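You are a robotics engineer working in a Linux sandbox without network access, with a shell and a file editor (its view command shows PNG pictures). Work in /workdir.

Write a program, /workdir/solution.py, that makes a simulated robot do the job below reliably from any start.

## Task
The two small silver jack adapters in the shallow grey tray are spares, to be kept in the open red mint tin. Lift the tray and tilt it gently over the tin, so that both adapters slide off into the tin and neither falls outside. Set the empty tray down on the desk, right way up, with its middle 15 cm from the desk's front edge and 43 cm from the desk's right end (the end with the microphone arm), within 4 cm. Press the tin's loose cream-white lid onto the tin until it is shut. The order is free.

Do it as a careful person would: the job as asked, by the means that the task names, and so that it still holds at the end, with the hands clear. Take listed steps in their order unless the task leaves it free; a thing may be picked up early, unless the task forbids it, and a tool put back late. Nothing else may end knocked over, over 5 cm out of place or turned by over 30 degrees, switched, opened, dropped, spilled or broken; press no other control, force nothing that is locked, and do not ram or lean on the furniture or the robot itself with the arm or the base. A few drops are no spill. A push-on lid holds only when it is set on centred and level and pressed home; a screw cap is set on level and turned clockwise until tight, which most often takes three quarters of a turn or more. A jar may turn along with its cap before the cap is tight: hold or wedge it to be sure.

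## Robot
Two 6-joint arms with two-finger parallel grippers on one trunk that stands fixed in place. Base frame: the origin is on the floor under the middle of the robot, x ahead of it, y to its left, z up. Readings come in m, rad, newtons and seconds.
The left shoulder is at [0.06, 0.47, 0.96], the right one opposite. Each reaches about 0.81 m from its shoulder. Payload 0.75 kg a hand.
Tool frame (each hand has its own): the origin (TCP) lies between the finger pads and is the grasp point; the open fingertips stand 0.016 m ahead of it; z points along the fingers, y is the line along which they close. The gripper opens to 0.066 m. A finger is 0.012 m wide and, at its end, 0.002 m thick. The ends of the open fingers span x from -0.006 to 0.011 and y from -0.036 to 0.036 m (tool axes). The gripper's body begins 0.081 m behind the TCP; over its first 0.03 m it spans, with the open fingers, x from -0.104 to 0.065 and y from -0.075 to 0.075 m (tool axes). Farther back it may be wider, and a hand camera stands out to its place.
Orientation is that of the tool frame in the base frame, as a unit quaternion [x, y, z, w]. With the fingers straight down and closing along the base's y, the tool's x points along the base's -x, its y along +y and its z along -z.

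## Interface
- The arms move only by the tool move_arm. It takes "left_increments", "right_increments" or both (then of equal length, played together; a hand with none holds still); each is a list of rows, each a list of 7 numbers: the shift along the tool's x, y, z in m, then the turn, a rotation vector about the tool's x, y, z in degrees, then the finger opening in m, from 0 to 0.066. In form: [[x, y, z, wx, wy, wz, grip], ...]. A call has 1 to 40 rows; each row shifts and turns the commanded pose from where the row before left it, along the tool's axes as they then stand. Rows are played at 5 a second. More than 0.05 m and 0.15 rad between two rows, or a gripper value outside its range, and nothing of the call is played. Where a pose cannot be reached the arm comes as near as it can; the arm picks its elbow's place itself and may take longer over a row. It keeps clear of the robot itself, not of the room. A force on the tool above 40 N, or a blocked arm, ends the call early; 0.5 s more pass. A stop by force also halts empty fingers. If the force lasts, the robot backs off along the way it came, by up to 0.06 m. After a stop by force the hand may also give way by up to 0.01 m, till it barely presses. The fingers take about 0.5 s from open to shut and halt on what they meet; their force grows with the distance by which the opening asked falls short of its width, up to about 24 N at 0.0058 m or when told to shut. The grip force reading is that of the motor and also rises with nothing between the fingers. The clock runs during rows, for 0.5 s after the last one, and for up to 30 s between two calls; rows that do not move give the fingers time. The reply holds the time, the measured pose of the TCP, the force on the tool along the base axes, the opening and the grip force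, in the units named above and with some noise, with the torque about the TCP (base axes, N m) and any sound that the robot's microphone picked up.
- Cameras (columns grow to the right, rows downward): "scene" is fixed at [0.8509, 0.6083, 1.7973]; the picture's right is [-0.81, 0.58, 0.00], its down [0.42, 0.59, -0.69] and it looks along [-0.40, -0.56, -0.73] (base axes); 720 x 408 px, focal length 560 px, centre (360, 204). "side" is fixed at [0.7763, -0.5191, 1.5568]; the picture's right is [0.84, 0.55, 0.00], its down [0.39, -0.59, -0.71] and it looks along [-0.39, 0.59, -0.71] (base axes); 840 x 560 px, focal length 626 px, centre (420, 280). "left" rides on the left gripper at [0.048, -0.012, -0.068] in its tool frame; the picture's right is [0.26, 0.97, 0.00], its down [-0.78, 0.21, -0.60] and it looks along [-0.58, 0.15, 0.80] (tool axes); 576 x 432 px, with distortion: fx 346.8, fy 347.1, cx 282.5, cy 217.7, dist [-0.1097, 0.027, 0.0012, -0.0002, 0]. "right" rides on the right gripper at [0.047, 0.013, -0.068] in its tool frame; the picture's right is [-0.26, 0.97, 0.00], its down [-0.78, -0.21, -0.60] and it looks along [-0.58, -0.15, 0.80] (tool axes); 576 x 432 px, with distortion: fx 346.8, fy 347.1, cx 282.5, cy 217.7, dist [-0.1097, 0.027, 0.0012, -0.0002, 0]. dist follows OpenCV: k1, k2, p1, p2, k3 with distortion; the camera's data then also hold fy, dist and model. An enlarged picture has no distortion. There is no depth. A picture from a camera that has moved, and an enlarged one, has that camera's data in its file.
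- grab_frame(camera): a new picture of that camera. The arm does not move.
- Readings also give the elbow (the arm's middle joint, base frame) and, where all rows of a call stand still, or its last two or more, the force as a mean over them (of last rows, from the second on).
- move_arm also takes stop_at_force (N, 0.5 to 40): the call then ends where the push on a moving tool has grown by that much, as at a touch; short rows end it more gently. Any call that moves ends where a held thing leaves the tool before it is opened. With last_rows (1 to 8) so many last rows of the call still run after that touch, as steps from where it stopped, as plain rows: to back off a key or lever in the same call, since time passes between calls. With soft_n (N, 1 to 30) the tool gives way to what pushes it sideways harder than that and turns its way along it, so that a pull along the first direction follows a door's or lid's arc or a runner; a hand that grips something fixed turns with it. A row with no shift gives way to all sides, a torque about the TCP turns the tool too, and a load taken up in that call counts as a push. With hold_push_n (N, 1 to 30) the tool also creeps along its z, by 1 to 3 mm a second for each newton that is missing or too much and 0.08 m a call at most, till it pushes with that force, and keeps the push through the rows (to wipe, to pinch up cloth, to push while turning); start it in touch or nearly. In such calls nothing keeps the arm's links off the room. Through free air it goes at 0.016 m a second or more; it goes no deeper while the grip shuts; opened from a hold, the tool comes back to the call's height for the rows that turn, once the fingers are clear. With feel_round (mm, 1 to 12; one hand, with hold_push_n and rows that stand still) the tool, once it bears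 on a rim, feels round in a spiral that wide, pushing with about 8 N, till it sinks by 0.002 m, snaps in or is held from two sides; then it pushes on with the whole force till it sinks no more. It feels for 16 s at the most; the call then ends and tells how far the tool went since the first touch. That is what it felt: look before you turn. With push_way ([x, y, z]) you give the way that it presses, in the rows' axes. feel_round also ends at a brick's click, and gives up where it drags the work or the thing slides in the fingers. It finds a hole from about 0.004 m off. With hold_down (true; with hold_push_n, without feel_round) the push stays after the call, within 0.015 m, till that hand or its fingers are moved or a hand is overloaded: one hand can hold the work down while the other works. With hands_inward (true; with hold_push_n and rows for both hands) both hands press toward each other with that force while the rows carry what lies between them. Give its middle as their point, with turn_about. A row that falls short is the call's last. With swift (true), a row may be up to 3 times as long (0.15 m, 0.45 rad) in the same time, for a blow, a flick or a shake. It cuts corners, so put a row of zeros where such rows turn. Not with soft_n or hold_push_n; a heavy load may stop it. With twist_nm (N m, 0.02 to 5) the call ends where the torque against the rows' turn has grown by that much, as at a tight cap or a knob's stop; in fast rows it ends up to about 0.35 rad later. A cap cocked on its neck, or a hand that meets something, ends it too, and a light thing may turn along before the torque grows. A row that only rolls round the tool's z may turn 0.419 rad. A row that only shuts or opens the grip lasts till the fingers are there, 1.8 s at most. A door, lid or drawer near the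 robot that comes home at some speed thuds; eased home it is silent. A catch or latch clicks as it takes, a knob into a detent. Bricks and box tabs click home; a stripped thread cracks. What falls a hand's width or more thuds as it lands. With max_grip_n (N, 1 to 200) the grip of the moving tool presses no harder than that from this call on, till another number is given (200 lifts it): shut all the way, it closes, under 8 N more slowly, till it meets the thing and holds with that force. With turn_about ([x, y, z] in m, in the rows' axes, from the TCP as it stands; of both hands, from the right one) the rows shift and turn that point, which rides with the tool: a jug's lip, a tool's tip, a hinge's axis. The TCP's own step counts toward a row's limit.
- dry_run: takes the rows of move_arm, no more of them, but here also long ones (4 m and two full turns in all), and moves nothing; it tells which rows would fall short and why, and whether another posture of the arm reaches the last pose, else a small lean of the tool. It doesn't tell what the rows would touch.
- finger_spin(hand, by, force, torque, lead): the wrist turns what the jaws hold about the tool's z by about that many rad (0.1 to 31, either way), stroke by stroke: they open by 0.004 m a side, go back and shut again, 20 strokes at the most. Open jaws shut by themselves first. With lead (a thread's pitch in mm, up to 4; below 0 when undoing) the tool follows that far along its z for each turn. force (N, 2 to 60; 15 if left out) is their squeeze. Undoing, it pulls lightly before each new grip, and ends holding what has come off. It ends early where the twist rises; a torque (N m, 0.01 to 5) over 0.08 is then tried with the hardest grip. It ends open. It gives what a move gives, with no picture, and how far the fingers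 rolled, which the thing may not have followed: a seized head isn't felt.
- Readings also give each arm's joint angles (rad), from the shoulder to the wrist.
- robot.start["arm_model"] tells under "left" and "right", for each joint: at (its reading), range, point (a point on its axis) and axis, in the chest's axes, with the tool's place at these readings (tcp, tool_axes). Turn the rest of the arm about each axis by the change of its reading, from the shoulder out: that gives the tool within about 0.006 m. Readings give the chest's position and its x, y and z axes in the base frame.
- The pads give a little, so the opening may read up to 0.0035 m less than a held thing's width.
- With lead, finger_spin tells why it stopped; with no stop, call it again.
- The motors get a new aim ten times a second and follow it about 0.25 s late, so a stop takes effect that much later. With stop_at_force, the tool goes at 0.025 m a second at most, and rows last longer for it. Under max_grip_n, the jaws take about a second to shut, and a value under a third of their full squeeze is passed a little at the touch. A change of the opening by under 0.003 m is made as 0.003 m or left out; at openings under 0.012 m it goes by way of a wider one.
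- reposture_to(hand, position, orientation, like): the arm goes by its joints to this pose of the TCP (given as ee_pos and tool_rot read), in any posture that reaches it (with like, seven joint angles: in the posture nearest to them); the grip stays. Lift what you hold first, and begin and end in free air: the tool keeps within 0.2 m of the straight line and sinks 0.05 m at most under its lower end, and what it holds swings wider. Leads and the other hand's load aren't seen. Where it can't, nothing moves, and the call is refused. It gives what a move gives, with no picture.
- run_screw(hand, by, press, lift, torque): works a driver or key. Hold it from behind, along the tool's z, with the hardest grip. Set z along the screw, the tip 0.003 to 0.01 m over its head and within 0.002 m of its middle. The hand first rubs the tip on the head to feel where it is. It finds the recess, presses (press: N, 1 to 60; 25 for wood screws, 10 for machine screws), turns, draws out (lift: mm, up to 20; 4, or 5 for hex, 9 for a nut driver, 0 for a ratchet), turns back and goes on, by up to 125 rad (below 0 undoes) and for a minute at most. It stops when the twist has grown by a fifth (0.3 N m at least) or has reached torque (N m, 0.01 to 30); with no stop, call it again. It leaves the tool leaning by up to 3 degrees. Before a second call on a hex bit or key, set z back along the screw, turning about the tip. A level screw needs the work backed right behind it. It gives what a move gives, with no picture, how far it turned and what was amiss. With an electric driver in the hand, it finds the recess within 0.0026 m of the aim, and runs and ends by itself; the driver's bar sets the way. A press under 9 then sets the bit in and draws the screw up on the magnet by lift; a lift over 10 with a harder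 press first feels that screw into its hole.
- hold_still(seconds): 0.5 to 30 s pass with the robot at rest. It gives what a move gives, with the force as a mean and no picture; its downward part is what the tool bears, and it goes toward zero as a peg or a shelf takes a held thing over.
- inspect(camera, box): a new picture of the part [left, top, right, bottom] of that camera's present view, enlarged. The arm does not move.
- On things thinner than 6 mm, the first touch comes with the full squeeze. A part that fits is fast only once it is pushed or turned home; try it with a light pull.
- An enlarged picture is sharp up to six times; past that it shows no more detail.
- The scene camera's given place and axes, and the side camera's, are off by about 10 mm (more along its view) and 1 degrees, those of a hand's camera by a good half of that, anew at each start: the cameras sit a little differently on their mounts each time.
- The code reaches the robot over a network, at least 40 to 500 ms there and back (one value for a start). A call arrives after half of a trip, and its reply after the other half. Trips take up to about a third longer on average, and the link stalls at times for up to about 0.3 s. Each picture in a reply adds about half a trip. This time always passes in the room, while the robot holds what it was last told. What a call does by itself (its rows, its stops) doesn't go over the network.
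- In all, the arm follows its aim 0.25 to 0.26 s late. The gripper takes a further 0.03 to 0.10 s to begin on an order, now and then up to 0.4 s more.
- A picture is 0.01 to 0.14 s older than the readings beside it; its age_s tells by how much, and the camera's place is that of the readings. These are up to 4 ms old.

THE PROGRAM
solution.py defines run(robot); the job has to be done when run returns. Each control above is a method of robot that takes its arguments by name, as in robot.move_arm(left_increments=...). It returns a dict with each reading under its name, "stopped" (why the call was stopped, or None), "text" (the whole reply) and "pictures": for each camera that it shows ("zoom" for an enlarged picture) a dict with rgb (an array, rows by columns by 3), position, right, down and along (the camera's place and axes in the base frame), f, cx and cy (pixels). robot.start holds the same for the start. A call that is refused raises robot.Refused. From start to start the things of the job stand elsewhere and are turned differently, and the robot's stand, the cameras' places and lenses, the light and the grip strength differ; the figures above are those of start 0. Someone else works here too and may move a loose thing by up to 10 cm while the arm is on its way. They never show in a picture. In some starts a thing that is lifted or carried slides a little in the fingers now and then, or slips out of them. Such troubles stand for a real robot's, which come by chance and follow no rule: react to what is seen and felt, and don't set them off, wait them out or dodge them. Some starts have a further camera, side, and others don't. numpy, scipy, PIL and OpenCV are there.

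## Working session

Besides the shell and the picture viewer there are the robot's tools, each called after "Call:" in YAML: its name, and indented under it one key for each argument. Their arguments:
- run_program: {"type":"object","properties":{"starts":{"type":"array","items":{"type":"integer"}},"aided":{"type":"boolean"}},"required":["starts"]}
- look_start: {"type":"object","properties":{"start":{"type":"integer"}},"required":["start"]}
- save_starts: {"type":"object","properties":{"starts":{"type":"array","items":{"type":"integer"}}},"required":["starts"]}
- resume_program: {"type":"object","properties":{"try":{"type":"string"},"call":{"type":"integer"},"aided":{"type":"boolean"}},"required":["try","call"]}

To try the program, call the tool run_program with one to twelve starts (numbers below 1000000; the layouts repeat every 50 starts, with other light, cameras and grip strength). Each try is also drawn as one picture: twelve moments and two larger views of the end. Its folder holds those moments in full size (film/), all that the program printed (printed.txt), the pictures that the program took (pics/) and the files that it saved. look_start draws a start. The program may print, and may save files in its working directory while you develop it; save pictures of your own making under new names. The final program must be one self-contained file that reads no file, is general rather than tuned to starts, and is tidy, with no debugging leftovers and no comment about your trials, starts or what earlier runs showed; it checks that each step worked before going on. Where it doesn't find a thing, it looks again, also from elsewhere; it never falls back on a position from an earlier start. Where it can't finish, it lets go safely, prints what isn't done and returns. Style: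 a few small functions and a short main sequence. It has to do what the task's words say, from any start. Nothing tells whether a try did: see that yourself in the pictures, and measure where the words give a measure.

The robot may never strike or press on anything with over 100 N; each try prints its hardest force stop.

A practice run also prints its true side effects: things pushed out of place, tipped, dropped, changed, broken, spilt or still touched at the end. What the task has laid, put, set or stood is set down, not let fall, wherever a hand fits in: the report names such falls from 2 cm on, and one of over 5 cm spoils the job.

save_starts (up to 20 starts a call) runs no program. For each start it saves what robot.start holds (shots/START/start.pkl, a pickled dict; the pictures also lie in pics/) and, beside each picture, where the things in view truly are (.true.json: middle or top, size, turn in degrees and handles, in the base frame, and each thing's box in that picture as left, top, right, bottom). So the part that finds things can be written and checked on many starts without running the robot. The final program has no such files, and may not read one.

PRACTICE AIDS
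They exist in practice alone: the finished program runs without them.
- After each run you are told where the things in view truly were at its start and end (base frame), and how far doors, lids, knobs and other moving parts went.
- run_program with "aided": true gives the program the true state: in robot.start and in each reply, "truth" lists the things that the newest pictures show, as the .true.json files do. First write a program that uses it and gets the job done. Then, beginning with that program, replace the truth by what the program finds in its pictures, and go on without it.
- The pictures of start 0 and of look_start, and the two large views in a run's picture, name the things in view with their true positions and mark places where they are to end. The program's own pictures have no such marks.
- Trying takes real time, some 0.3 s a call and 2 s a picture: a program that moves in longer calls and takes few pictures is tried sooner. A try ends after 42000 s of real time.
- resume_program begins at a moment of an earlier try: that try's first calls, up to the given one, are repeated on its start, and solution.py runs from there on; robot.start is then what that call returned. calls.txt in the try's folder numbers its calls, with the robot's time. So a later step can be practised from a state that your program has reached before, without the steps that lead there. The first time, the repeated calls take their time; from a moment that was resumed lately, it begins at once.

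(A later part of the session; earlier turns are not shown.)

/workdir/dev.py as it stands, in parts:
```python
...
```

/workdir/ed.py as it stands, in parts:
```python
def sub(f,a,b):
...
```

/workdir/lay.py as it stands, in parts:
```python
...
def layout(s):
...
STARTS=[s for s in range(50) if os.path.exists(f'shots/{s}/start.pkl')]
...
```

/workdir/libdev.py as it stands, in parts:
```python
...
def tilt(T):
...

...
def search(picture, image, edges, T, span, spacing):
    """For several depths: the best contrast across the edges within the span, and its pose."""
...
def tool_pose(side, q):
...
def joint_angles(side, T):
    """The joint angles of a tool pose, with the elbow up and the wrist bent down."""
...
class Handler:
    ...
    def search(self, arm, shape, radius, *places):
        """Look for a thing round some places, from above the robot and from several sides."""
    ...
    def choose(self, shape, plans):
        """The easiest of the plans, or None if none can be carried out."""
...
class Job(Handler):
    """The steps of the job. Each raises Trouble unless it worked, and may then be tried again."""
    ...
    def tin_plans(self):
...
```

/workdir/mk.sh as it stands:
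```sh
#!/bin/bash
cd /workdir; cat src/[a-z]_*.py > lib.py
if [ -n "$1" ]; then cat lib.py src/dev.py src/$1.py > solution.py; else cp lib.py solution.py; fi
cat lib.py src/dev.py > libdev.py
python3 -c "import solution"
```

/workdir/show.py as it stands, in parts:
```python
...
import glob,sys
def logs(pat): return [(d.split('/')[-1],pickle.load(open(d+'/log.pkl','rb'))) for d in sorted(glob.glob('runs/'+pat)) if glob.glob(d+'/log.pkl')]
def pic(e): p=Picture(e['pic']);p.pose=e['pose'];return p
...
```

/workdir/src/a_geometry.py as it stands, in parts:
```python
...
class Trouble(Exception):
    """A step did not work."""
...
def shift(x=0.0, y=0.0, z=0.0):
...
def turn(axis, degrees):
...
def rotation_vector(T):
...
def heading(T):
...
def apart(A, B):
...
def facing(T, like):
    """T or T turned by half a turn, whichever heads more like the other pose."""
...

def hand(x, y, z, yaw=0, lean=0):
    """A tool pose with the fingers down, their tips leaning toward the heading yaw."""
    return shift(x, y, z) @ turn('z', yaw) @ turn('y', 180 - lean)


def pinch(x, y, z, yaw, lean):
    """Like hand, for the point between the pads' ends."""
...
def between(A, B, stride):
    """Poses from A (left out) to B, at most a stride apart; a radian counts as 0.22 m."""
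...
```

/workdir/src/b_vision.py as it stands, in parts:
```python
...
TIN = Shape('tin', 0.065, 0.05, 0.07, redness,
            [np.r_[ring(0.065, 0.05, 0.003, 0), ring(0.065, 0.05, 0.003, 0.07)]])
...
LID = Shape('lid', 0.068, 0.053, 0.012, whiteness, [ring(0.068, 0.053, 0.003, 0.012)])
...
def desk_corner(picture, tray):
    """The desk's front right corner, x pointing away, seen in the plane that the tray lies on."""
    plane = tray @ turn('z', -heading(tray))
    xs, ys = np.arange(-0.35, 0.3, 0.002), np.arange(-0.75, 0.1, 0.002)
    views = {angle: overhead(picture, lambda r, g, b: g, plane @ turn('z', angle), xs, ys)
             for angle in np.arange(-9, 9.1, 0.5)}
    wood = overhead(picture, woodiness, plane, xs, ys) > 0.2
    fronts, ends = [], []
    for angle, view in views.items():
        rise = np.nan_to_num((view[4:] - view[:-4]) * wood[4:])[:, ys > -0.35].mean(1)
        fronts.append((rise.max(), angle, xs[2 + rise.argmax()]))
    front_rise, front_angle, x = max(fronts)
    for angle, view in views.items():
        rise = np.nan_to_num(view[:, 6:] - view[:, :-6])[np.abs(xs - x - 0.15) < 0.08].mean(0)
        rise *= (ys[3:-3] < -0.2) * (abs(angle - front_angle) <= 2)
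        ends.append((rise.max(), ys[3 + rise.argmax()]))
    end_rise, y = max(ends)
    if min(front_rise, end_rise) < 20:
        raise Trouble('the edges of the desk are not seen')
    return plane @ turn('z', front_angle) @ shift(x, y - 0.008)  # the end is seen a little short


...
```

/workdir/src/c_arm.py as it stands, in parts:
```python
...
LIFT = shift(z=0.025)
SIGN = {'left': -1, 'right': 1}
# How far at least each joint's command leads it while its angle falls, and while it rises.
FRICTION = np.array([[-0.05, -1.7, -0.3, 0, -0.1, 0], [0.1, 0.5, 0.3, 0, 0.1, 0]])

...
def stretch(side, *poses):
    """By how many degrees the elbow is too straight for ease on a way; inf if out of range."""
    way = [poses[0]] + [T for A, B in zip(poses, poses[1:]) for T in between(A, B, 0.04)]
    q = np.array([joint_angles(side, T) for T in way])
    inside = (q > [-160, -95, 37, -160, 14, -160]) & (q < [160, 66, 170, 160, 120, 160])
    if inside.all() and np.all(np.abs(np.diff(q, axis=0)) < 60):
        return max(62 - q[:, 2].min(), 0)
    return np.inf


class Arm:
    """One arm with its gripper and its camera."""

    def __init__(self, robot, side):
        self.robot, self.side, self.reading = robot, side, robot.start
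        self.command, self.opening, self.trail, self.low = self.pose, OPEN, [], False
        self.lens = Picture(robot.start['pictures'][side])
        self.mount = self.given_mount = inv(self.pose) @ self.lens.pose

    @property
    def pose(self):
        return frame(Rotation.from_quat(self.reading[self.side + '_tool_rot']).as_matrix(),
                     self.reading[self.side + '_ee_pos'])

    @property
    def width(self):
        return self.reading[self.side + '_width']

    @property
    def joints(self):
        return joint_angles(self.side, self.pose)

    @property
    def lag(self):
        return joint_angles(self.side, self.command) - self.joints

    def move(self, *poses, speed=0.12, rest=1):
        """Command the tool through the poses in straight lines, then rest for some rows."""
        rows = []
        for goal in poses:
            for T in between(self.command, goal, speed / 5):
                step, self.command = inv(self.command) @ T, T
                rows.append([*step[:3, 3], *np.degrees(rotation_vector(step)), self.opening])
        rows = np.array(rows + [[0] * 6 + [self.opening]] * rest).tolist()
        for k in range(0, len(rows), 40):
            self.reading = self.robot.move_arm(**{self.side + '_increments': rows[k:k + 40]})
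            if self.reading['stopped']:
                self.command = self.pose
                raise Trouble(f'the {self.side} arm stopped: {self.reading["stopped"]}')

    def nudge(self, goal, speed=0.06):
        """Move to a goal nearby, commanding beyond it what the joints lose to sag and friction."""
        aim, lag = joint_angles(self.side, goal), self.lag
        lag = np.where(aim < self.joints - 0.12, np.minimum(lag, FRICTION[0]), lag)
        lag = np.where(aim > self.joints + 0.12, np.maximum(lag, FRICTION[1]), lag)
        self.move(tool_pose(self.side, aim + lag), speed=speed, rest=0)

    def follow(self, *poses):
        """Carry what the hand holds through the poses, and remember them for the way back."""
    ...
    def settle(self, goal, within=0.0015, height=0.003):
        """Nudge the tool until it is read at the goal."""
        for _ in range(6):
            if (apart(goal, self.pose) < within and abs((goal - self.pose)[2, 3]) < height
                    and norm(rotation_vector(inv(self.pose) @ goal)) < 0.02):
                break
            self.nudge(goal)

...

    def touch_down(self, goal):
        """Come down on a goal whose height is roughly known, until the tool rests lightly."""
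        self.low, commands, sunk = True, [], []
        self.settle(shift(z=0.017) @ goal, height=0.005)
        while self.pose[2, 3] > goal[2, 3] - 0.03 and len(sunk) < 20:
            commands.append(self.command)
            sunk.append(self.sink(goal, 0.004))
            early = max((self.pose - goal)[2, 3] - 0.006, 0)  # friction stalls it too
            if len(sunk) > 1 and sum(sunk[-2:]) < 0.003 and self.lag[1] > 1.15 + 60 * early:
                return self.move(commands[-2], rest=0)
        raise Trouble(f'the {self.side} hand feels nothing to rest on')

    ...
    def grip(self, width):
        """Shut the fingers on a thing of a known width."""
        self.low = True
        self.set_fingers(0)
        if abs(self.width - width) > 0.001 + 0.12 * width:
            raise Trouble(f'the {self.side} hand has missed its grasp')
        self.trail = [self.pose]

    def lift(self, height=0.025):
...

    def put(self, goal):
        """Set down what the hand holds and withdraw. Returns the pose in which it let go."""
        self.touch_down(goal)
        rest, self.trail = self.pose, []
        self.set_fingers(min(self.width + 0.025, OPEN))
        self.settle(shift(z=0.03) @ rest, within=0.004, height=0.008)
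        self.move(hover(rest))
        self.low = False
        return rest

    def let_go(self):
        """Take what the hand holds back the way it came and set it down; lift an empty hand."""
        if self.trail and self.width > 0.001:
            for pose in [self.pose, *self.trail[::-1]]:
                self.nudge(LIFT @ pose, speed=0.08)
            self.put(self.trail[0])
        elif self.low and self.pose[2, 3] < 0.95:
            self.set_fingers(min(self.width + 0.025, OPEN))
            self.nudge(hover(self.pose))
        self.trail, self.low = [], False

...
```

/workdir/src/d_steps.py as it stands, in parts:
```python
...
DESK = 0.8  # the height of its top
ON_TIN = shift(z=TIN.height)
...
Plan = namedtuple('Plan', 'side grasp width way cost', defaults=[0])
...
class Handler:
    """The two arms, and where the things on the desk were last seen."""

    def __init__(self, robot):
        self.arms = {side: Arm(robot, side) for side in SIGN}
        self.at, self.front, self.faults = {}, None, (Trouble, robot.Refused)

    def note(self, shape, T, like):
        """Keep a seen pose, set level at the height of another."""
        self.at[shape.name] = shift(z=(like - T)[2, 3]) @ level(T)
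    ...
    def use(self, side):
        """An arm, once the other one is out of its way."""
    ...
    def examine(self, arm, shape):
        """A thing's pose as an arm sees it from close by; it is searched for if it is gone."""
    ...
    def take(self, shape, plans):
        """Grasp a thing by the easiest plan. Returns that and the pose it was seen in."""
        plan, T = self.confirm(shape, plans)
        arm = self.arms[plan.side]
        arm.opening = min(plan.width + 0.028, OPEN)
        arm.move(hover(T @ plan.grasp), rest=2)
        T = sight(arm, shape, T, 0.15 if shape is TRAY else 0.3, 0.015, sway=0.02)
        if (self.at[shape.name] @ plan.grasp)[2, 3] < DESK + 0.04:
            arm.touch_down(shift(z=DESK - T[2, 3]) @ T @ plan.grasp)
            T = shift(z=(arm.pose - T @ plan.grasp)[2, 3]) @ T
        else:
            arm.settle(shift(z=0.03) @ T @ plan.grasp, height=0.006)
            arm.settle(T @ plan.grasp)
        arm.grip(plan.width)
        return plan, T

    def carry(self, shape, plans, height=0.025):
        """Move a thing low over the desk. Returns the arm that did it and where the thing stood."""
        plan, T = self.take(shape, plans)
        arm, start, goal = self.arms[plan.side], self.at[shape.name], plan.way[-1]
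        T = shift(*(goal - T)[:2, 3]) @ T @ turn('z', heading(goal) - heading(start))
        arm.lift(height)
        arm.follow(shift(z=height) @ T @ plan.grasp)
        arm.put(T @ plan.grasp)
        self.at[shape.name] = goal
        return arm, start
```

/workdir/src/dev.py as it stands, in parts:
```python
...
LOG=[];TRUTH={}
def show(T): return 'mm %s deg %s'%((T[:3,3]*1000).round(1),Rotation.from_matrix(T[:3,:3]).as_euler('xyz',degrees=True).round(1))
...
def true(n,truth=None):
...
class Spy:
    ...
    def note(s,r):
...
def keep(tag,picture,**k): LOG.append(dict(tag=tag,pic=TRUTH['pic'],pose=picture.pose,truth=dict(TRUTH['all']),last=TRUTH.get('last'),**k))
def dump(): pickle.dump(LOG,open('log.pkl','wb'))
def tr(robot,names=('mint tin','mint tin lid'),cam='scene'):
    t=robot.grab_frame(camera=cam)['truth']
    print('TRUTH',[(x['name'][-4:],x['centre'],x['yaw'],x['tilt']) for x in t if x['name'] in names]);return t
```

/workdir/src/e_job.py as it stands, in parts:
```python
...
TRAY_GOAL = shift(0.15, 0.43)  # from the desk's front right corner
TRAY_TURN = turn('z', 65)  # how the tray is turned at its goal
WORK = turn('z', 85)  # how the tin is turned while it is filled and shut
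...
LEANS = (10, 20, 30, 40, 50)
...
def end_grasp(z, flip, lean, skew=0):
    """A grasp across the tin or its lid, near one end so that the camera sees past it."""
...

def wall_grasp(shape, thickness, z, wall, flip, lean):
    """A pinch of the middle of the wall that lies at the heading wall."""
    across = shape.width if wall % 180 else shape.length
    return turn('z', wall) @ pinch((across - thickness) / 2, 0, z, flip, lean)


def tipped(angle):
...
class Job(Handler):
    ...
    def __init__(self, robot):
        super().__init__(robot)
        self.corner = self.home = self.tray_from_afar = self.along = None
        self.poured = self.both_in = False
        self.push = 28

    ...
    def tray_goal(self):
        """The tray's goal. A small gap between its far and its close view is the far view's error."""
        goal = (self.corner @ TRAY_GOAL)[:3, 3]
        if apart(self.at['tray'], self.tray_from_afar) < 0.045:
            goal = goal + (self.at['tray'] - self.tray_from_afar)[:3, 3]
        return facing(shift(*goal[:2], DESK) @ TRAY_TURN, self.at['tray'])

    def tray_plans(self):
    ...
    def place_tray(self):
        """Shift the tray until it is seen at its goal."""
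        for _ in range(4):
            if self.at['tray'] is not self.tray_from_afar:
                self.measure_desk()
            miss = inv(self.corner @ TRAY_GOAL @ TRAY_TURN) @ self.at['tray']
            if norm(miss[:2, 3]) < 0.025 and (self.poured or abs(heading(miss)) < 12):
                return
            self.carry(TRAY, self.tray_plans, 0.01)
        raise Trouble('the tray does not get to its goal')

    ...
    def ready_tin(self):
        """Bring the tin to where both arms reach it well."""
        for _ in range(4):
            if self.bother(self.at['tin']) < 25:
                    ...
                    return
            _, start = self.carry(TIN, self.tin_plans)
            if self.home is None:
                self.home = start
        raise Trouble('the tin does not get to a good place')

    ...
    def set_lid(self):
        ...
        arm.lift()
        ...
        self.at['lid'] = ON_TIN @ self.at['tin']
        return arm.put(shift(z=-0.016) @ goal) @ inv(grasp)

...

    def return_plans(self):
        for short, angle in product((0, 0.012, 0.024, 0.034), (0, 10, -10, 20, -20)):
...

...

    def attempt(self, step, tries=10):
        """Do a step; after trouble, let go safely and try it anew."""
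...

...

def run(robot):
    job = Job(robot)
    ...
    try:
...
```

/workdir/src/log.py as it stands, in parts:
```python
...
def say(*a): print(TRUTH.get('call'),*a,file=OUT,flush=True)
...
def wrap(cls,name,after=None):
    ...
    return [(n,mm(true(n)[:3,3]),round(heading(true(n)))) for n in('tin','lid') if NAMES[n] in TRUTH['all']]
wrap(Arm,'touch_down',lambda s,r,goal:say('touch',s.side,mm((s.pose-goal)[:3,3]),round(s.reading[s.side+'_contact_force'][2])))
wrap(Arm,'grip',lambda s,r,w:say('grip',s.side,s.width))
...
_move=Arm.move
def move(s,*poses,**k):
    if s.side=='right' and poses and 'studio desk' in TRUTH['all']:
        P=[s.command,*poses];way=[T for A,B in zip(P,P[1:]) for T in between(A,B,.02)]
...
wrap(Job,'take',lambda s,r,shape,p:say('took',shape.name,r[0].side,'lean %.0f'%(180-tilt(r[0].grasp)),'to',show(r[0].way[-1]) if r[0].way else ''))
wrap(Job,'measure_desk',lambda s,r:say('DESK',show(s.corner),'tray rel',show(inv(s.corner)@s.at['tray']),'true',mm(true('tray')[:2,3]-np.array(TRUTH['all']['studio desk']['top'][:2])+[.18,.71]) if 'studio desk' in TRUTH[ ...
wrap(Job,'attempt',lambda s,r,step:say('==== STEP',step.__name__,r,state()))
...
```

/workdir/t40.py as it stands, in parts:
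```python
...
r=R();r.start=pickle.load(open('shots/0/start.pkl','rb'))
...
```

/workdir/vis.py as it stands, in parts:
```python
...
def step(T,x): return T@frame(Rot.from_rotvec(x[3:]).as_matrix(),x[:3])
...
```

```bash
cd /workdir; grep -n "\.move(" src/[a-e]_*.py | cut -c1-150 | grep -E "\*|, [a-zA-Z_]+[,)]" ; cat > /tmp/e.py <<'E'
from ed import sub
s=open('src/c_arm.py').read()
a=s.index('    def move(self, *poses');b=s.index('    def nudge(')
s=s[:a]+'''    @property
    def holding(self):
        return bool(self.trail) and self.width > 0.001

    def play(self, way, rest):
        """Command the poses of a way, then rest for some rows. Returns why it stopped early."""
        rows = []
        for T in way:
            step, self.command = inv(self.command) @ T, T
            rows.append([*step[:3, 3], *np.degrees(rotation_vector(step)), self.opening])
        rows = np.array(rows + [[0] * 6 + [self.opening]] * rest).tolist()
        for k in range(0, len(rows), 40):
            self.reading = self.robot.move_arm(**{self.side + '_increments': rows[k:k + 40]})
            if self.reading['stopped']:
                self.command = self.pose
                return self.reading['stopped']
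        return None

    def move(self, goal=None, speed=0.12, rest=1):
        """Move in a straight line. With a straight elbow, friction alone can read as a blow."""
        for _ in range(3):
            stop = self.play([] if goal is None else between(self.command, goal, speed / 5), rest)
            if not stop:
                return
            if 'force' not in stop or self.joints[2] > STRAIGHT:
                break
        raise Trouble(f'the {self.side} arm has {stop}')

'''+s[b:]
open('src/c_arm.py','w').write(s)
sub('c_arm.py',"SIGN = {'left': -1, 'right': 1}\n","SIGN = {'left': -1, 'right': 1}\nSTRAIGHT = 49  # the elbow's angle below which the arm is hard to steer\n")
sub('c_arm.py','''    """By how many degrees the elbow is too straight for ease on a way; inf if out of range."""''','''    """A cost for a straight elbow on a way through the poses; inf if they are out of range."""''')
sub('c_arm.py',"        return max(62 - q[:, 2].min(), 0)\n","        return max(62 - q[:, 2].min(), 0) + 3 * max(STRAIGHT - q[:, 2].min(), 0)\n")
sub('c_arm.py',"and norm(rotation_vector(inv(self.pose) @ goal)) < 0.02):","and norm(rotation_vector(inv(self.pose) @ goal)) < 0.01 + 7 * within):")
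sub('c_arm.py',"    def touch_down(self, goal):","    def touch_down(self, goal, within=0.0015):")
sub('c_arm.py',"self.settle(shift(z=0.017) @ goal, height=0.005)","self.settle(shift(z=0.017) @ goal, within, height=0.005)")
sub('c_arm.py',"    def put(self, goal):","    def put(self, goal, within=0.004):")
sub('c_arm.py',"        self.touch_down(goal)\n        rest,","        self.touch_down(goal, within)\n        rest,")
sub('c_arm.py',"        if self.trail and self.width > 0.001:\n","        if self.holding:\n")
sub('c_arm.py',"        if abs(self.width - width) > 0.001 + 0.12 * width:","        if not 0.88 * width - 0.001 < self.width < 1.08 * width + 0.003:")
sub('b_vision.py',"shift(x, y - 0.008)  # the end is seen a little short","shift(x, y - 0.015)  # the end is seen a little short")
sub('a_geometry.py','''def hand(x''','''def reread(goal, before, now):
    """A goal shifted by the gap between two readings of a thing, unless that has been moved."""
    return shift(*(now - before)[:3, 3]) @ goal if apart(before, now) < 0.045 else goal


def hand(x''')
sub('d_steps.py','''    """The two arms, and where the things on the desk were last seen."""''','''    """The two arms, where each thing was last seen, and which arm first took it from where."""''')
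sub('d_steps.py',"self.at, self.front, self.faults = {}, None, (Trouble, robot.Refused)","self.at, self.homes, self.front = {}, {}, None\n        self.faults = Trouble, robot.Refused")
sub('d_steps.py',"        arm.grip(plan.width)\n","        arm.grip(plan.width)\n        self.homes.setdefault(shape.name, (plan.side, self.at[shape.name]))\n")
sub('d_steps.py','''        """Move a thing low over the desk. Returns the arm that did it and where the thing stood."""''','''        """Move a thing low over the desk. If it slips out, it is looked for below the hand."""''')
sub('d_steps.py','''        arm.lift(height)
        arm.follow(shift(z=height) @ T @ plan.grasp)
        arm.put(T @ plan.grasp)
        self.at[shape.name] = goal
        return arm, start
''','''        try:
            arm.lift(height)
            arm.follow(shift(z=height) @ T @ plan.grasp)
            arm.put(T @ plan.grasp)
        except Trouble:
            if not arm.holding:
                self.note(shape, arm.pose @ inv(plan.grasp), start)
            raise
        self.at[shape.name] = goal
''')
sub('e_job.py','''def wall_grasp(shape, thickness, z, wall, flip, lean):
    """A pinch of the middle of the wall that lies at the heading wall."""
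    across = shape.width if wall % 180 else shape.length
    return turn('z', wall) @ pinch((across - thickness) / 2, 0, z, flip, lean)
''','''def wall_grasp(shape, thickness, z, wall, flip, lean):
    """A pinch of the wall at the heading wall; past its middle, so that the next wall is cleared."""
    across = shape.width if wall % 180 else shape.length
    past = 0.008 * np.sign(flip) if shape is TIN else 0
    return turn('z', wall) @ pinch((across - thickness) / 2, past, z, flip, lean)
''')
sub('e_job.py',"self.corner = self.home = self.tray_from_afar","self.corner = self.tray_from_afar")
sub('e_job.py','''        """The tray's goal. A small gap between its far and its close view is the far view's error."""
        goal = (self.corner @ TRAY_GOAL)[:3, 3]
        if apart(self.at['tray'], self.tray_from_afar) < 0.045:
            goal = goal + (self.at['tray'] - self.tray_from_afar)[:3, 3]
        return facing(shift(*goal[:2], DESK) @ TRAY_TURN, self.at['tray'])
''','''        """The tray's goal, as it holds for the latest view of the tray."""
        goal = reread(self.corner @ TRAY_GOAL, self.tray_from_afar, self.at['tray'])
        return facing(shift(*goal[:2, 3], DESK) @ TRAY_TURN, self.at['tray'])
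''')
sub('e_job.py',"norm(miss[:2, 3]) < 0.025 and","norm(miss[:2, 3]) < 0.021 and")
sub('e_job.py','''            _, start = self.carry(TIN, self.tin_plans)
            if self.home is None:
                self.home = start
''','''            self.carry(TIN, self.tin_plans)
''')
sub('e_job.py','''        if self.home is None:
            self.home = self.at['tin']
''','''        self.homes.setdefault('tin', ('left', self.at['tin']))
''')
sub('e_job.py',"return arm.put(shift(z=-0.016) @ goal) @ inv(grasp)","return arm.put(shift(z=-0.016) @ goal, within=0.0015) @ inv(grasp)")
sub('e_job.py',"        arm.put(T @ plan.grasp)\n        return self.lid_on_tin","        arm.put(T @ plan.grasp, within=0.0015)\n        return self.lid_on_tin")
s=open('src/e_job.py').read()
a=s.index('    def return_plans(');b=s.index('    def attempt(')
s=s[:a]+'''    def return_plans(self, seen):
        home = reread(self.homes['tin'][1], seen, self.at['lid'])
        for short, angle in product((0, 0.012, 0.024, 0.034), (0, 10, -10, 20, -20)):
            goal = shift(-short) @ home @ turn('z', angle) @ ON_TIN
            for lean, side, flip in product(LEANS, SIGN, (0, 180)):
                cost = lean + 2000 * short + 3 * abs(angle)
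                yield Plan(side, end_grasp(-0.002, flip, lean), LID.width, [LIFT @ goal, goal], cost)

    def tin_at_home(self, distance, angle):
        """Whether the shut tin stands near its first place, for the arm that saw it there."""
        side, home = self.homes['tin']
        self.examine(self.use(side), LID)
        miss = inv(ON_TIN @ home) @ facing(self.at['lid'], home)
        return norm(miss[:3, 3]) < distance and abs(heading(miss)) < angle

    def return_tin(self):
        """Put the shut tin back where it stood, or as near to that as an arm reaches."""
        if not self.tin_at_home(0.02, 12):
            self.carry(LID, partial(self.return_plans, self.at['lid']))
            if not self.tin_at_home(0.042, 25):
                raise Trouble('the tin is not back in its place')

'''+s[b:]
open('src/e_job.py','w').write(s)
# log: smaller files, true lid offsets
sub('dev.py',"def dump(): pickle.dump(LOG,open('log.pkl','wb'))",'''def dump():
    for e in LOG: e['pic']=dict(e['pic'],rgb=None,jpg=cv2.imencode('.jpg',e['pic']['rgb'],[cv2.IMWRITE_JPEG_QUALITY,97,cv2.IMWRITE_JPEG_SAMPLING_FACTOR,cv2.IMWRITE_JPEG_SAMPLING_FACTOR_444])[1])
    pickle.dump(LOG,open('log.pkl','wb'))''')
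s=open('src/log.py').read()
s=s.replace("lambda s,r,goal:say('touch'","lambda s,r,goal,*a:say('touch'")
s=s.replace('''def move(s,*poses,**k):
    if s.side=='right' and poses and''','''def move(s,*poses,**k):
    if s.side=='right' and poses and''')
s=s.replace("+[.18,.71]","+[.18,.72]")
s=s.replace("def run(robot):",'''def lidprobe(s,r,*a):
    t=s.arms['left'].robot.grab_frame(camera='left').get('truth')
    if t:
        try: say('LIDON',show(inv(facing(true('tin',t),WORK))@facing(true('lid',t),WORK)))
        except Exception: pass
wrap(Job,'set_lid',lidprobe)
wrap(Arm,'play',lambda s,r,*a: r and say('STOP',s.side,'elbow %.0f'%s.joints[2],r[:80]))
def run(robot):''')
open('src/log.py','w').write(s)
s=open('show.py').read()
s=s.replace("def logs(pat): return [(d.split('/')[-1],pickle.load(open(d+'/log.pkl','rb')))","def load(f):\n    L=pickle.load(open(f,'rb'))\n    for e in L:\n        if e['pic']['rgb'] is None: e['pic']['rgb']=cv2.imdecode(e['pic']['jpg'],1)\n    return L\ndef logs(pat): return [(d.split('/')[-1],load(d+'/log.pkl'))")
open('show.py','w').write(s)
E
PYTHONPATH=. python3 /tmp/e.py; ./mk.sh log; cat pick.py; cat t40.py; grep -h -o "stopped[^;]*" runs/03[3-6]*/printed.txt | sed 's/row [0-9]*//' | sort | uniq -c
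```

```text
src/d_steps.py:49:                arm.move(arm.viewpoint(shift(*arm.command[:2, 3], DESK + 0.02)), rest=0)
src/d_steps.py:61:            arm.move(arm.aimed((0.12, y + aside * SIGN[arm.side], 1.15), (x, y, z)), rest=2)
src/e_job.py:79:            arm.move(arm.aimed((x, y, DESK + 0.44), (x + ahead, y, DESK)), rest=3)
src/e_job.py:174:        arm.move(arm.aimed(apply(near, eye), apply(near, (0, -0.025, 0.155))), rest=2)
from show import *
L=logs(sys.argv[1])[0][1];ims=[];lab=[]
for i in map(int,sys.argv[2].split(',')):
    e=L[i];im=bgr(e)
    if 'T' in e: overlay(im,pic(e),SH[e['shape']],e['T'])
    ims.append(im);lab.append(f"{i} {e['tag']} {e.get('seen',0):.2f}")
sheet(ims,'v/a.png',int(sys.argv[3]),float(sys.argv[4]),lab)
from libdev import *
class R: Refused=Exception
r=R();r.start=pickle.load(open('shots/0/start.pkl','rb'))
j=Job(r);xd,yd=.52,-.01;j.corner=shift(xd-.18,yd-.715,.8);j.front=j.corner@shift(0,.545)
import time
for side,p,a in (('left',(.6,.02),75),('right',(.604,-.007),67)):
    j.at=dict(tin=shift(*p,.8)@turn('z',a),lid=shift(xd-.02,yd+.11,.8)@turn('z',90),tray=shift(xd-.03,yd-.29,.8)@TRAY_TURN)
    t=time.time();pl=j.choose(TIN,(p for p in j.tin_plans() if p.side==side));print(side,pl and (pl.width,pl.cost,round(180-tilt(pl.grasp))),time.time()-t)
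from collections import Counter
for xd,yd in product((.42,.47,.52),(-.01,.04,.09)):
    j.corner=shift(xd-.18,yd-.715,.8);j.front=j.corner@shift(0,.545);C=Counter()
    for dx,dy,a in [(0.01,.11,90)]+[(r*np.cos(t),r*np.sin(t),65) for r in (.03,.1) for t in np.arange(8)*np.pi/4]+[(.01+.1*np.cos(t),.11+.1*np.sin(t),90) for t in np.arange(8)*np.pi/4]:
        if dx<-.08: continue
        j.at['tray']=j.tray_from_afar=shift(xd-.03+dx,yd-.285+dy,.8)@turn('z',a);pl=j.choose(TRAY,j.tray_plans())
        if not pl: print('none',xd,yd,round(dx,2),round(dy,2),a)
        else: C[tuple(np.round(apply(pl.grasp,(0,0,.012))[:2]*100).astype(int).tolist())]+=1
    print(xd,yd,dict(C))
      6 stopped: stopped in  (left hand): the force on the tool passed its limit at 40 N (the readings are from after the stop)
      2 stopped: stopped in  (left hand): the held thing left the tool
      1 stopped: stopped in  (right hand): the arm was blocked
      1 stopped: stopped in  (right hand): the force on the tool passed its limit at 40 N (the readings are from after the stop)
      1 stopped: stopped in  (right hand): the force on the tool passed its limit at 48 N (the readings are from after the stop)
      3 stopped: stopped in  (right hand): the held thing left the tool
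```

```bash
cd /workdir; cat t20.py; cat lay.py; python3 lay.py | head -50
```

```text
from libdev import *
class R: Refused=Exception
r=R();r.start=pickle.load(open('shots/0/start.pkl','rb'));rng=np.random.default_rng(0);n=0;from collections import Counter;C=Counter()
while n<120:
    xd,yd=rng.choice([.42,.47,.52]),rng.choice([-.01,.04,.09]);dx,dy=rng.uniform(-.13,.13,2)
    if np.hypot(dx,dy)>.128 or dx<.03: continue
    n+=1;j=Job(r);j.corner=shift(xd-.18,yd-.71,.8);j.front=j.corner@shift(rng.normal(0,.004),.54)
    j.at=dict(tin=shift(xd+dx,yd+.01+dy,.8)@turn('z',rng.uniform(0,360)),lid=shift(xd-.02,yd+.11,.8)@turn('z',90),tray=shift(xd-.03,yd-.29,.8)@TRAY_TURN)
    d=(float(xd),float(yd),j.at['tin'][:2,3].round(3).tolist(),round(heading(facing(j.at['tin'],WORK))))
    p=j.choose(TIN,j.tin_plans())
    if not p: print('no fetch',d);C['nofetch']+=1;continue
    C['wall' if p.width<.01 else 'body']+=1
    j.home=j.at['tin'];j.at['tin']=p.way[-1];j.at['lid']=ON_TIN@j.at['tin'];p=j.choose(LID,j.return_plans())
    if not p: print('no return',d);C['noreturn']+=1
print(C)
import json,glob,os,pickle
import numpy as np
def layout(s):
    T={}
    for f in glob.glob(f'shots/{s}/pics/*.true.json'):
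        for t in json.load(open(f))['things']: T.setdefault(t['name'],t)
    return T
STARTS=[s for s in range(50) if os.path.exists(f'shots/{s}/start.pkl')]
if __name__=='__main__':
  for s in STARTS:
    T=layout(s);d=pickle.load(open(f'shots/{s}/start.pkl','rb'))
    t=T['mint tin'];print(s,T['studio desk']['top'][:2],'tin',t['centre'][:2],round(t['yaw']),'tray',T['badge blank tray']['centre'][:2],round(T['badge blank tray']['yaw']),'side' if 'side' in d['pictures'] else '-',np.round(d['left_ee_pos'],2),np.round(d['right_ee_pos'],2))
0 [0.52, -0.01] tin [0.623, 0.044] 93 tray [0.5, -0.18] -90 side [0.27 0.1  1.13] [ 0.26 -0.12  1.13]
1 [0.52, 0.04] tin [0.579, 0.003] 19 tray [0.5, -0.13] -90 side [0.26 0.12 1.16] [ 0.26 -0.13  1.13]
2 [0.42, -0.01] tin [0.509, 0.019] 78 tray [0.4, -0.18] -90 side [0.28 0.08 1.12] [ 0.26 -0.13  1.13]
3 [0.47, 0.04] tin [0.351, 0.049] 151 tray [0.45, -0.13] -90 side [0.27 0.11 1.13] [ 0.27 -0.11  1.13]
4 [0.42, -0.01] tin [0.514, 0.035] 129 tray [0.4, -0.18] -90 side [0.28 0.06 1.12] [ 0.26 -0.12  1.13]
5 [0.52, -0.01] tin [0.564, -0.014] 71 tray [0.5, -0.18] -90 side [0.27 0.1  1.13] [ 0.31 -0.17  1.13]
6 [0.47, -0.01] tin [0.587, -0.015] 37 tray [0.45, -0.18] -90 side [0.27 0.1  1.13] [ 0.31 -0.18  1.13]
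7 [0.42, 0.04] tin [0.519, 0.095] 56 tray [0.4, -0.13] -90 side [0.27 0.11 1.13] [ 0.28 -0.09  1.13]
8 [0.42, 0.04] tin [0.53, 0.101] 176 tray [0.4, -0.13] -90 side [0.27 0.11 1.13] [ 0.28 -0.09  1.13]
9 [0.52, -0.01] tin [0.574, 0.057] 99 tray [0.5, -0.18] -90 side [0.28 0.09 1.13] [ 0.26 -0.13  1.13]
10 [0.42, 0.04] tin [0.321, 0.052] 168 tray [0.4, -0.13] -90 side [0.28 0.09 1.13] [ 0.26 -0.13  1.13]
11 [0.47, 0.04] tin [0.356, 0.04] 73 tray [0.45, -0.13] -90 side [0.28 0.09 1.15] [ 0.26 -0.13  1.13]
12 [0.47, 0.09] tin [0.467, 0.052] -28 tray [0.45, -0.08] -90 side [0.27 0.1  1.13] [ 0.26 -0.13  1.13]
13 [0.52, 0.04] tin [0.54, 0.013] 37 tray [0.5, -0.13] -90 side [0.26 0.12 1.13] [ 0.26 -0.13  1.13]
14 [0.47, 0.04] tin [0.557, 0.056] -96 tray [0.45, -0.13] -90 side [0.26 0.12 1.13] [ 0.26 -0.13  1.13]
15 [0.47, 0.09] tin [0.55, -0.004] -3 tray [0.45, -0.08] -90 side [0.26 0.13 1.13] [ 0.26 -0.12  1.13]
16 [0.42, 0.04] tin [0.359, 0.052] 101 tray [0.4, -0.13] -90 side [0.26 0.13 1.13] [ 0.27 -0.12  1.13]
17 [0.47, -0.01] tin [0.551, 0.077] 103 tray [0.45, -0.18] -90 side [0.28 0.09 1.13] [ 0.31 -0.18  1.13]
18 [0.52, 0.04] tin [0.422, 0.06] 8 tray [0.5, -0.13] -90 side [0.28 0.09 1.13] [ 0.26 -0.12  1.13]
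19 [0.47, 0.04] tin [0.354, 0.059] 120 tray [0.45, -0.13] -90 side [0.26 0.13 1.13] [ 0.31 -0.17  1.13]
20 [0.42, 0.09] tin [0.358, 0.068] -51 tray [0.4, -0.08] -90 side [0.26 0.12 1.13] [ 0.27 -0.11  1.13]
21 [0.47, 0.04] tin [0.562, -0.034] -47 tray [0.45, -0.13] -90 side [0.28 0.09 1.13] [ 0.31 -0.17  1.13]
22 [0.42, 0.04] tin [0.494, 0.075] -135 tray [0.4, -0.13] -90 side [0.26 0.12 1.13] [ 0.31 -0.17  1.13]
23 [0.47, 0.04] tin [0.533, 0.118] 74 tray [0.45, -0.13] -90 side [0.3  0.18 1.13] [ 0.27 -0.12  1.15]
24 [0.47, 0.04] tin [0.517, 0.072] 12 tray [0.45, -0.13] -90 side [0.31 0.17 1.13] [ 0.26 -0.13  1.13]
25 [0.52, -0.01] tin [0.598, 0.013] 69 tray [0.5, -0.18] -90 side [0.28 0.06 1.13] [ 0.31 -0.18  1.13]
26 [0.47, 0.04] tin [0.365, 0.042] -153 tray [0.45, -0.13] -90 side [0.27 0.12 1.13] [ 0.27 -0.12  1.13]
27 [0.47, 0.04] tin [0.532, 0.067] 98 tray [0.45, -0.13] -90 side [0.27 0.1  1.13] [ 0.27 -0.1   1.13]
28 [0.52, 0.04] tin [0.595, 0.12] -8 tray [0.5, -0.13] -90 side [0.26 0.13 1.13] [ 0.27 -0.11  1.13]
29 [0.47, -0.01] tin [0.534, -0.026] -110 tray [0.45, -0.18] -90 side [0.4  0.47 1.12] [ 0.3  -0.18  1.13]
30 [0.42, 0.04] tin [0.47, 0.031] -11 tray [0.4, -0.13] -90 side [0.27 0.1  1.13] [ 0.27 -0.11  1.13]
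31 [0.52, -0.01] tin [0.582, 0.093] -54 tray [0.5, -0.18] -90 side [0.27 0.1  1.13] [ 0.26 -0.13  1.13]
32 [0.52, 0.04] tin [0.406, 0.085] 125 tray [0.5, -0.13] -90 side [0.27 0.1  1.13] [ 0.27 -0.11  1.13]
33 [0.47, 0.09] tin [0.404, 0.107] -16 tray [0.45, -0.08] -90 side [0.29 0.2  1.13] [ 0.28 -0.08  1.13]
35 [0.52, -0.01] tin [0.412, 0.052] -95 tray [0.5, -0.18] -90 side [0.27 0.11 1.13] [ 0.3  -0.19  1.13]
36 [0.52, 0.09] tin [0.565, 0.072] -153 tray [0.5, -0.08] -90 side [0.26 0.13 1.13] [ 0.28 -0.08  1.13]
37 [0.47, 0.09] tin [0.521, 0.104] -87 tray [0.45, -0.08] -90 side [0.31 0.17 1.13] [ 0.28 -0.07  1.12]
38 [0.42, 0.04] tin [0.547, 0.079] -82 tray [0.4, -0.13] -90 side [0.27 0.1  1.13] [ 0.26 -0.12  1.13]
39 [0.42, 0.04] tin [0.392, 0.032] 87 tray [0.4, -0.13] -90 side [0.28 0.09 1.13] [ 0.26 -0.13  1.13]
```

```bash
cd /workdir; cat > t20.py <<'E'
from libdev import *
from lay import *
from multiprocessing import Pool
class R: Refused=Exception
r=R();r.start=pickle.load(open('shots/0/start.pkl','rb'));rng=np.random.default_rng(0);from collections import Counter
CASES=[]
for s in STARTS:
    T=layout(s);CASES.append((s,*T['studio desk']['top'][:2],*T['mint tin']['centre'][:2],T['mint tin']['yaw']))
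while len(CASES)<160:
    xd,yd=rng.choice([.42,.47,.52]),rng.choice([-.01,.04,.09]);dx,dy=rng.uniform(-.13,.13,2)
    if np.hypot(dx,dy)<.128 and dx>.03: CASES.append((None,xd,yd,xd+dx,yd+.01+dy,rng.uniform(0,360)))
def job(c):
    s,xd,yd,x,y,a=c;j=Job(r);j.corner=shift(xd-.18,yd-.715,.8);j.front=j.corner@shift(0,.545)
    j.at=dict(tin=shift(x,y,.8)@turn('z',a),lid=shift(xd-.02,yd+.11,.8)@turn('z',90),tray=shift(xd-.03,yd-.29,.8)@TRAY_TURN)
    d=(s,float(xd),float(yd),round(float(x),3),round(float(y),3),round(heading(facing(j.at['tin'],WORK))))
    p=j.choose(TIN,j.tin_plans())
    if not p: return d,'nofetch'
    e=joint_angles(p.side,j.at['tin']@p.grasp)[2];home=j.at['tin']
    j.homes['tin']=p.side,home;j.at['tin']=p.way[-1];j.at['lid']=ON_TIN@j.at['tin'];q=j.choose(LID,j.return_plans(j.at['lid']))
    if not q: return d,'noreturn'
    return d,'wall' if p.width<.01 else 'body',p.side[0],round(180-tilt(p.grasp)),round(e),q.side[0],round(apart(q.way[-1],home)*1000),round(heading(inv(home)@q.way[-1])),round(joint_angles(q.side,q.way[-1]@q.grasp)[2])
with Pool(2) as P: out=P.map(job,CASES)
for o in out:
    if len(o)==2 or (o[0][0] is not None and (o[4]<55 or o[6] or o[1]=='wall')): print(o)
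print(Counter(o[1] for o in out),Counter(o[6] for o in out if len(o)>2))
E
time python3 t20.py
```

```text
((0, 0.52, -0.01, 0.623, 0.044, 93), 'wall', 'l', 50, 60, 'l', 0, 20, 58)
((1, 0.52, 0.04, 0.579, 0.003, 19), 'body', 'r', 40, 54, 'r', 0, 0, 53)
((25, 0.52, -0.01, 0.598, 0.013, 69), 'body', 'r', 50, 52, 'r', 0, 0, 52)
((36, 0.52, 0.09, 0.565, 0.072, 27), 'wall', 'l', 40, 74, 'r', 0, 0, 48)
((38, 0.42, 0.04, 0.547, 0.079, 98), 'body', 'l', 30, 63, 'l', 12, 0, 66)
Counter({'body': 144, 'wall': 16}) Counter({0: 147, 12: 8, 34: 5})
real	0m28.224s
user	0m53.247s
sys	0m0.438s
```

```bash
cd /workdir; cat > t60.py <<'E'
from libdev import *
import re,glob
for d in (0,11.2,-11.2): print(d,tool_pose('right',[33,60,39+d,39,47,-63])[:3,3])
rows=[]
for f in glob.glob('runs/03[3-8]*/moves.txt'):
    for l in open(f):
        m=re.search(r'F \[(.*?)\] q \[(.*?)\]',l)
        if m and 'press' not in l:
            F=eval(m[1]);q=eval(m[2]);rows.append((q[3],norm(F)))
rows=np.array(rows)
for a in range(25,110,5):
    r=rows[(rows[:,0]>=a)&(rows[:,0]<a+5),1]
    if len(r): print(a,len(r),np.percentile(r,[50,90,100]).round())
E
python3 t60.py
```

```text
0 [ 0.5993 -0.01    0.8778]
11.2 [ 0.5633 -0.0334  0.801 ]
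-11.2 [0.6221 0.0048 0.9615]
25 8 [31. 34. 35.]
35 10 [16. 36. 37.]
40 33 [18. 31. 34.]
45 48 [16. 30. 33.]
50 123 [17. 28. 35.]
55 158 [16. 26. 34.]
60 669 [11. 25. 38.]
65 702 [11. 23. 31.]
70 530 [11. 23. 29.]
75 410 [12. 22. 26.]
80 595 [11. 21. 35.]
85 437 [13. 20. 28.]
90 448 [14. 19. 33.]
95 298 [10. 18. 26.]
100 353 [10. 18. 26.]
105 226 [10. 17. 31.]
```

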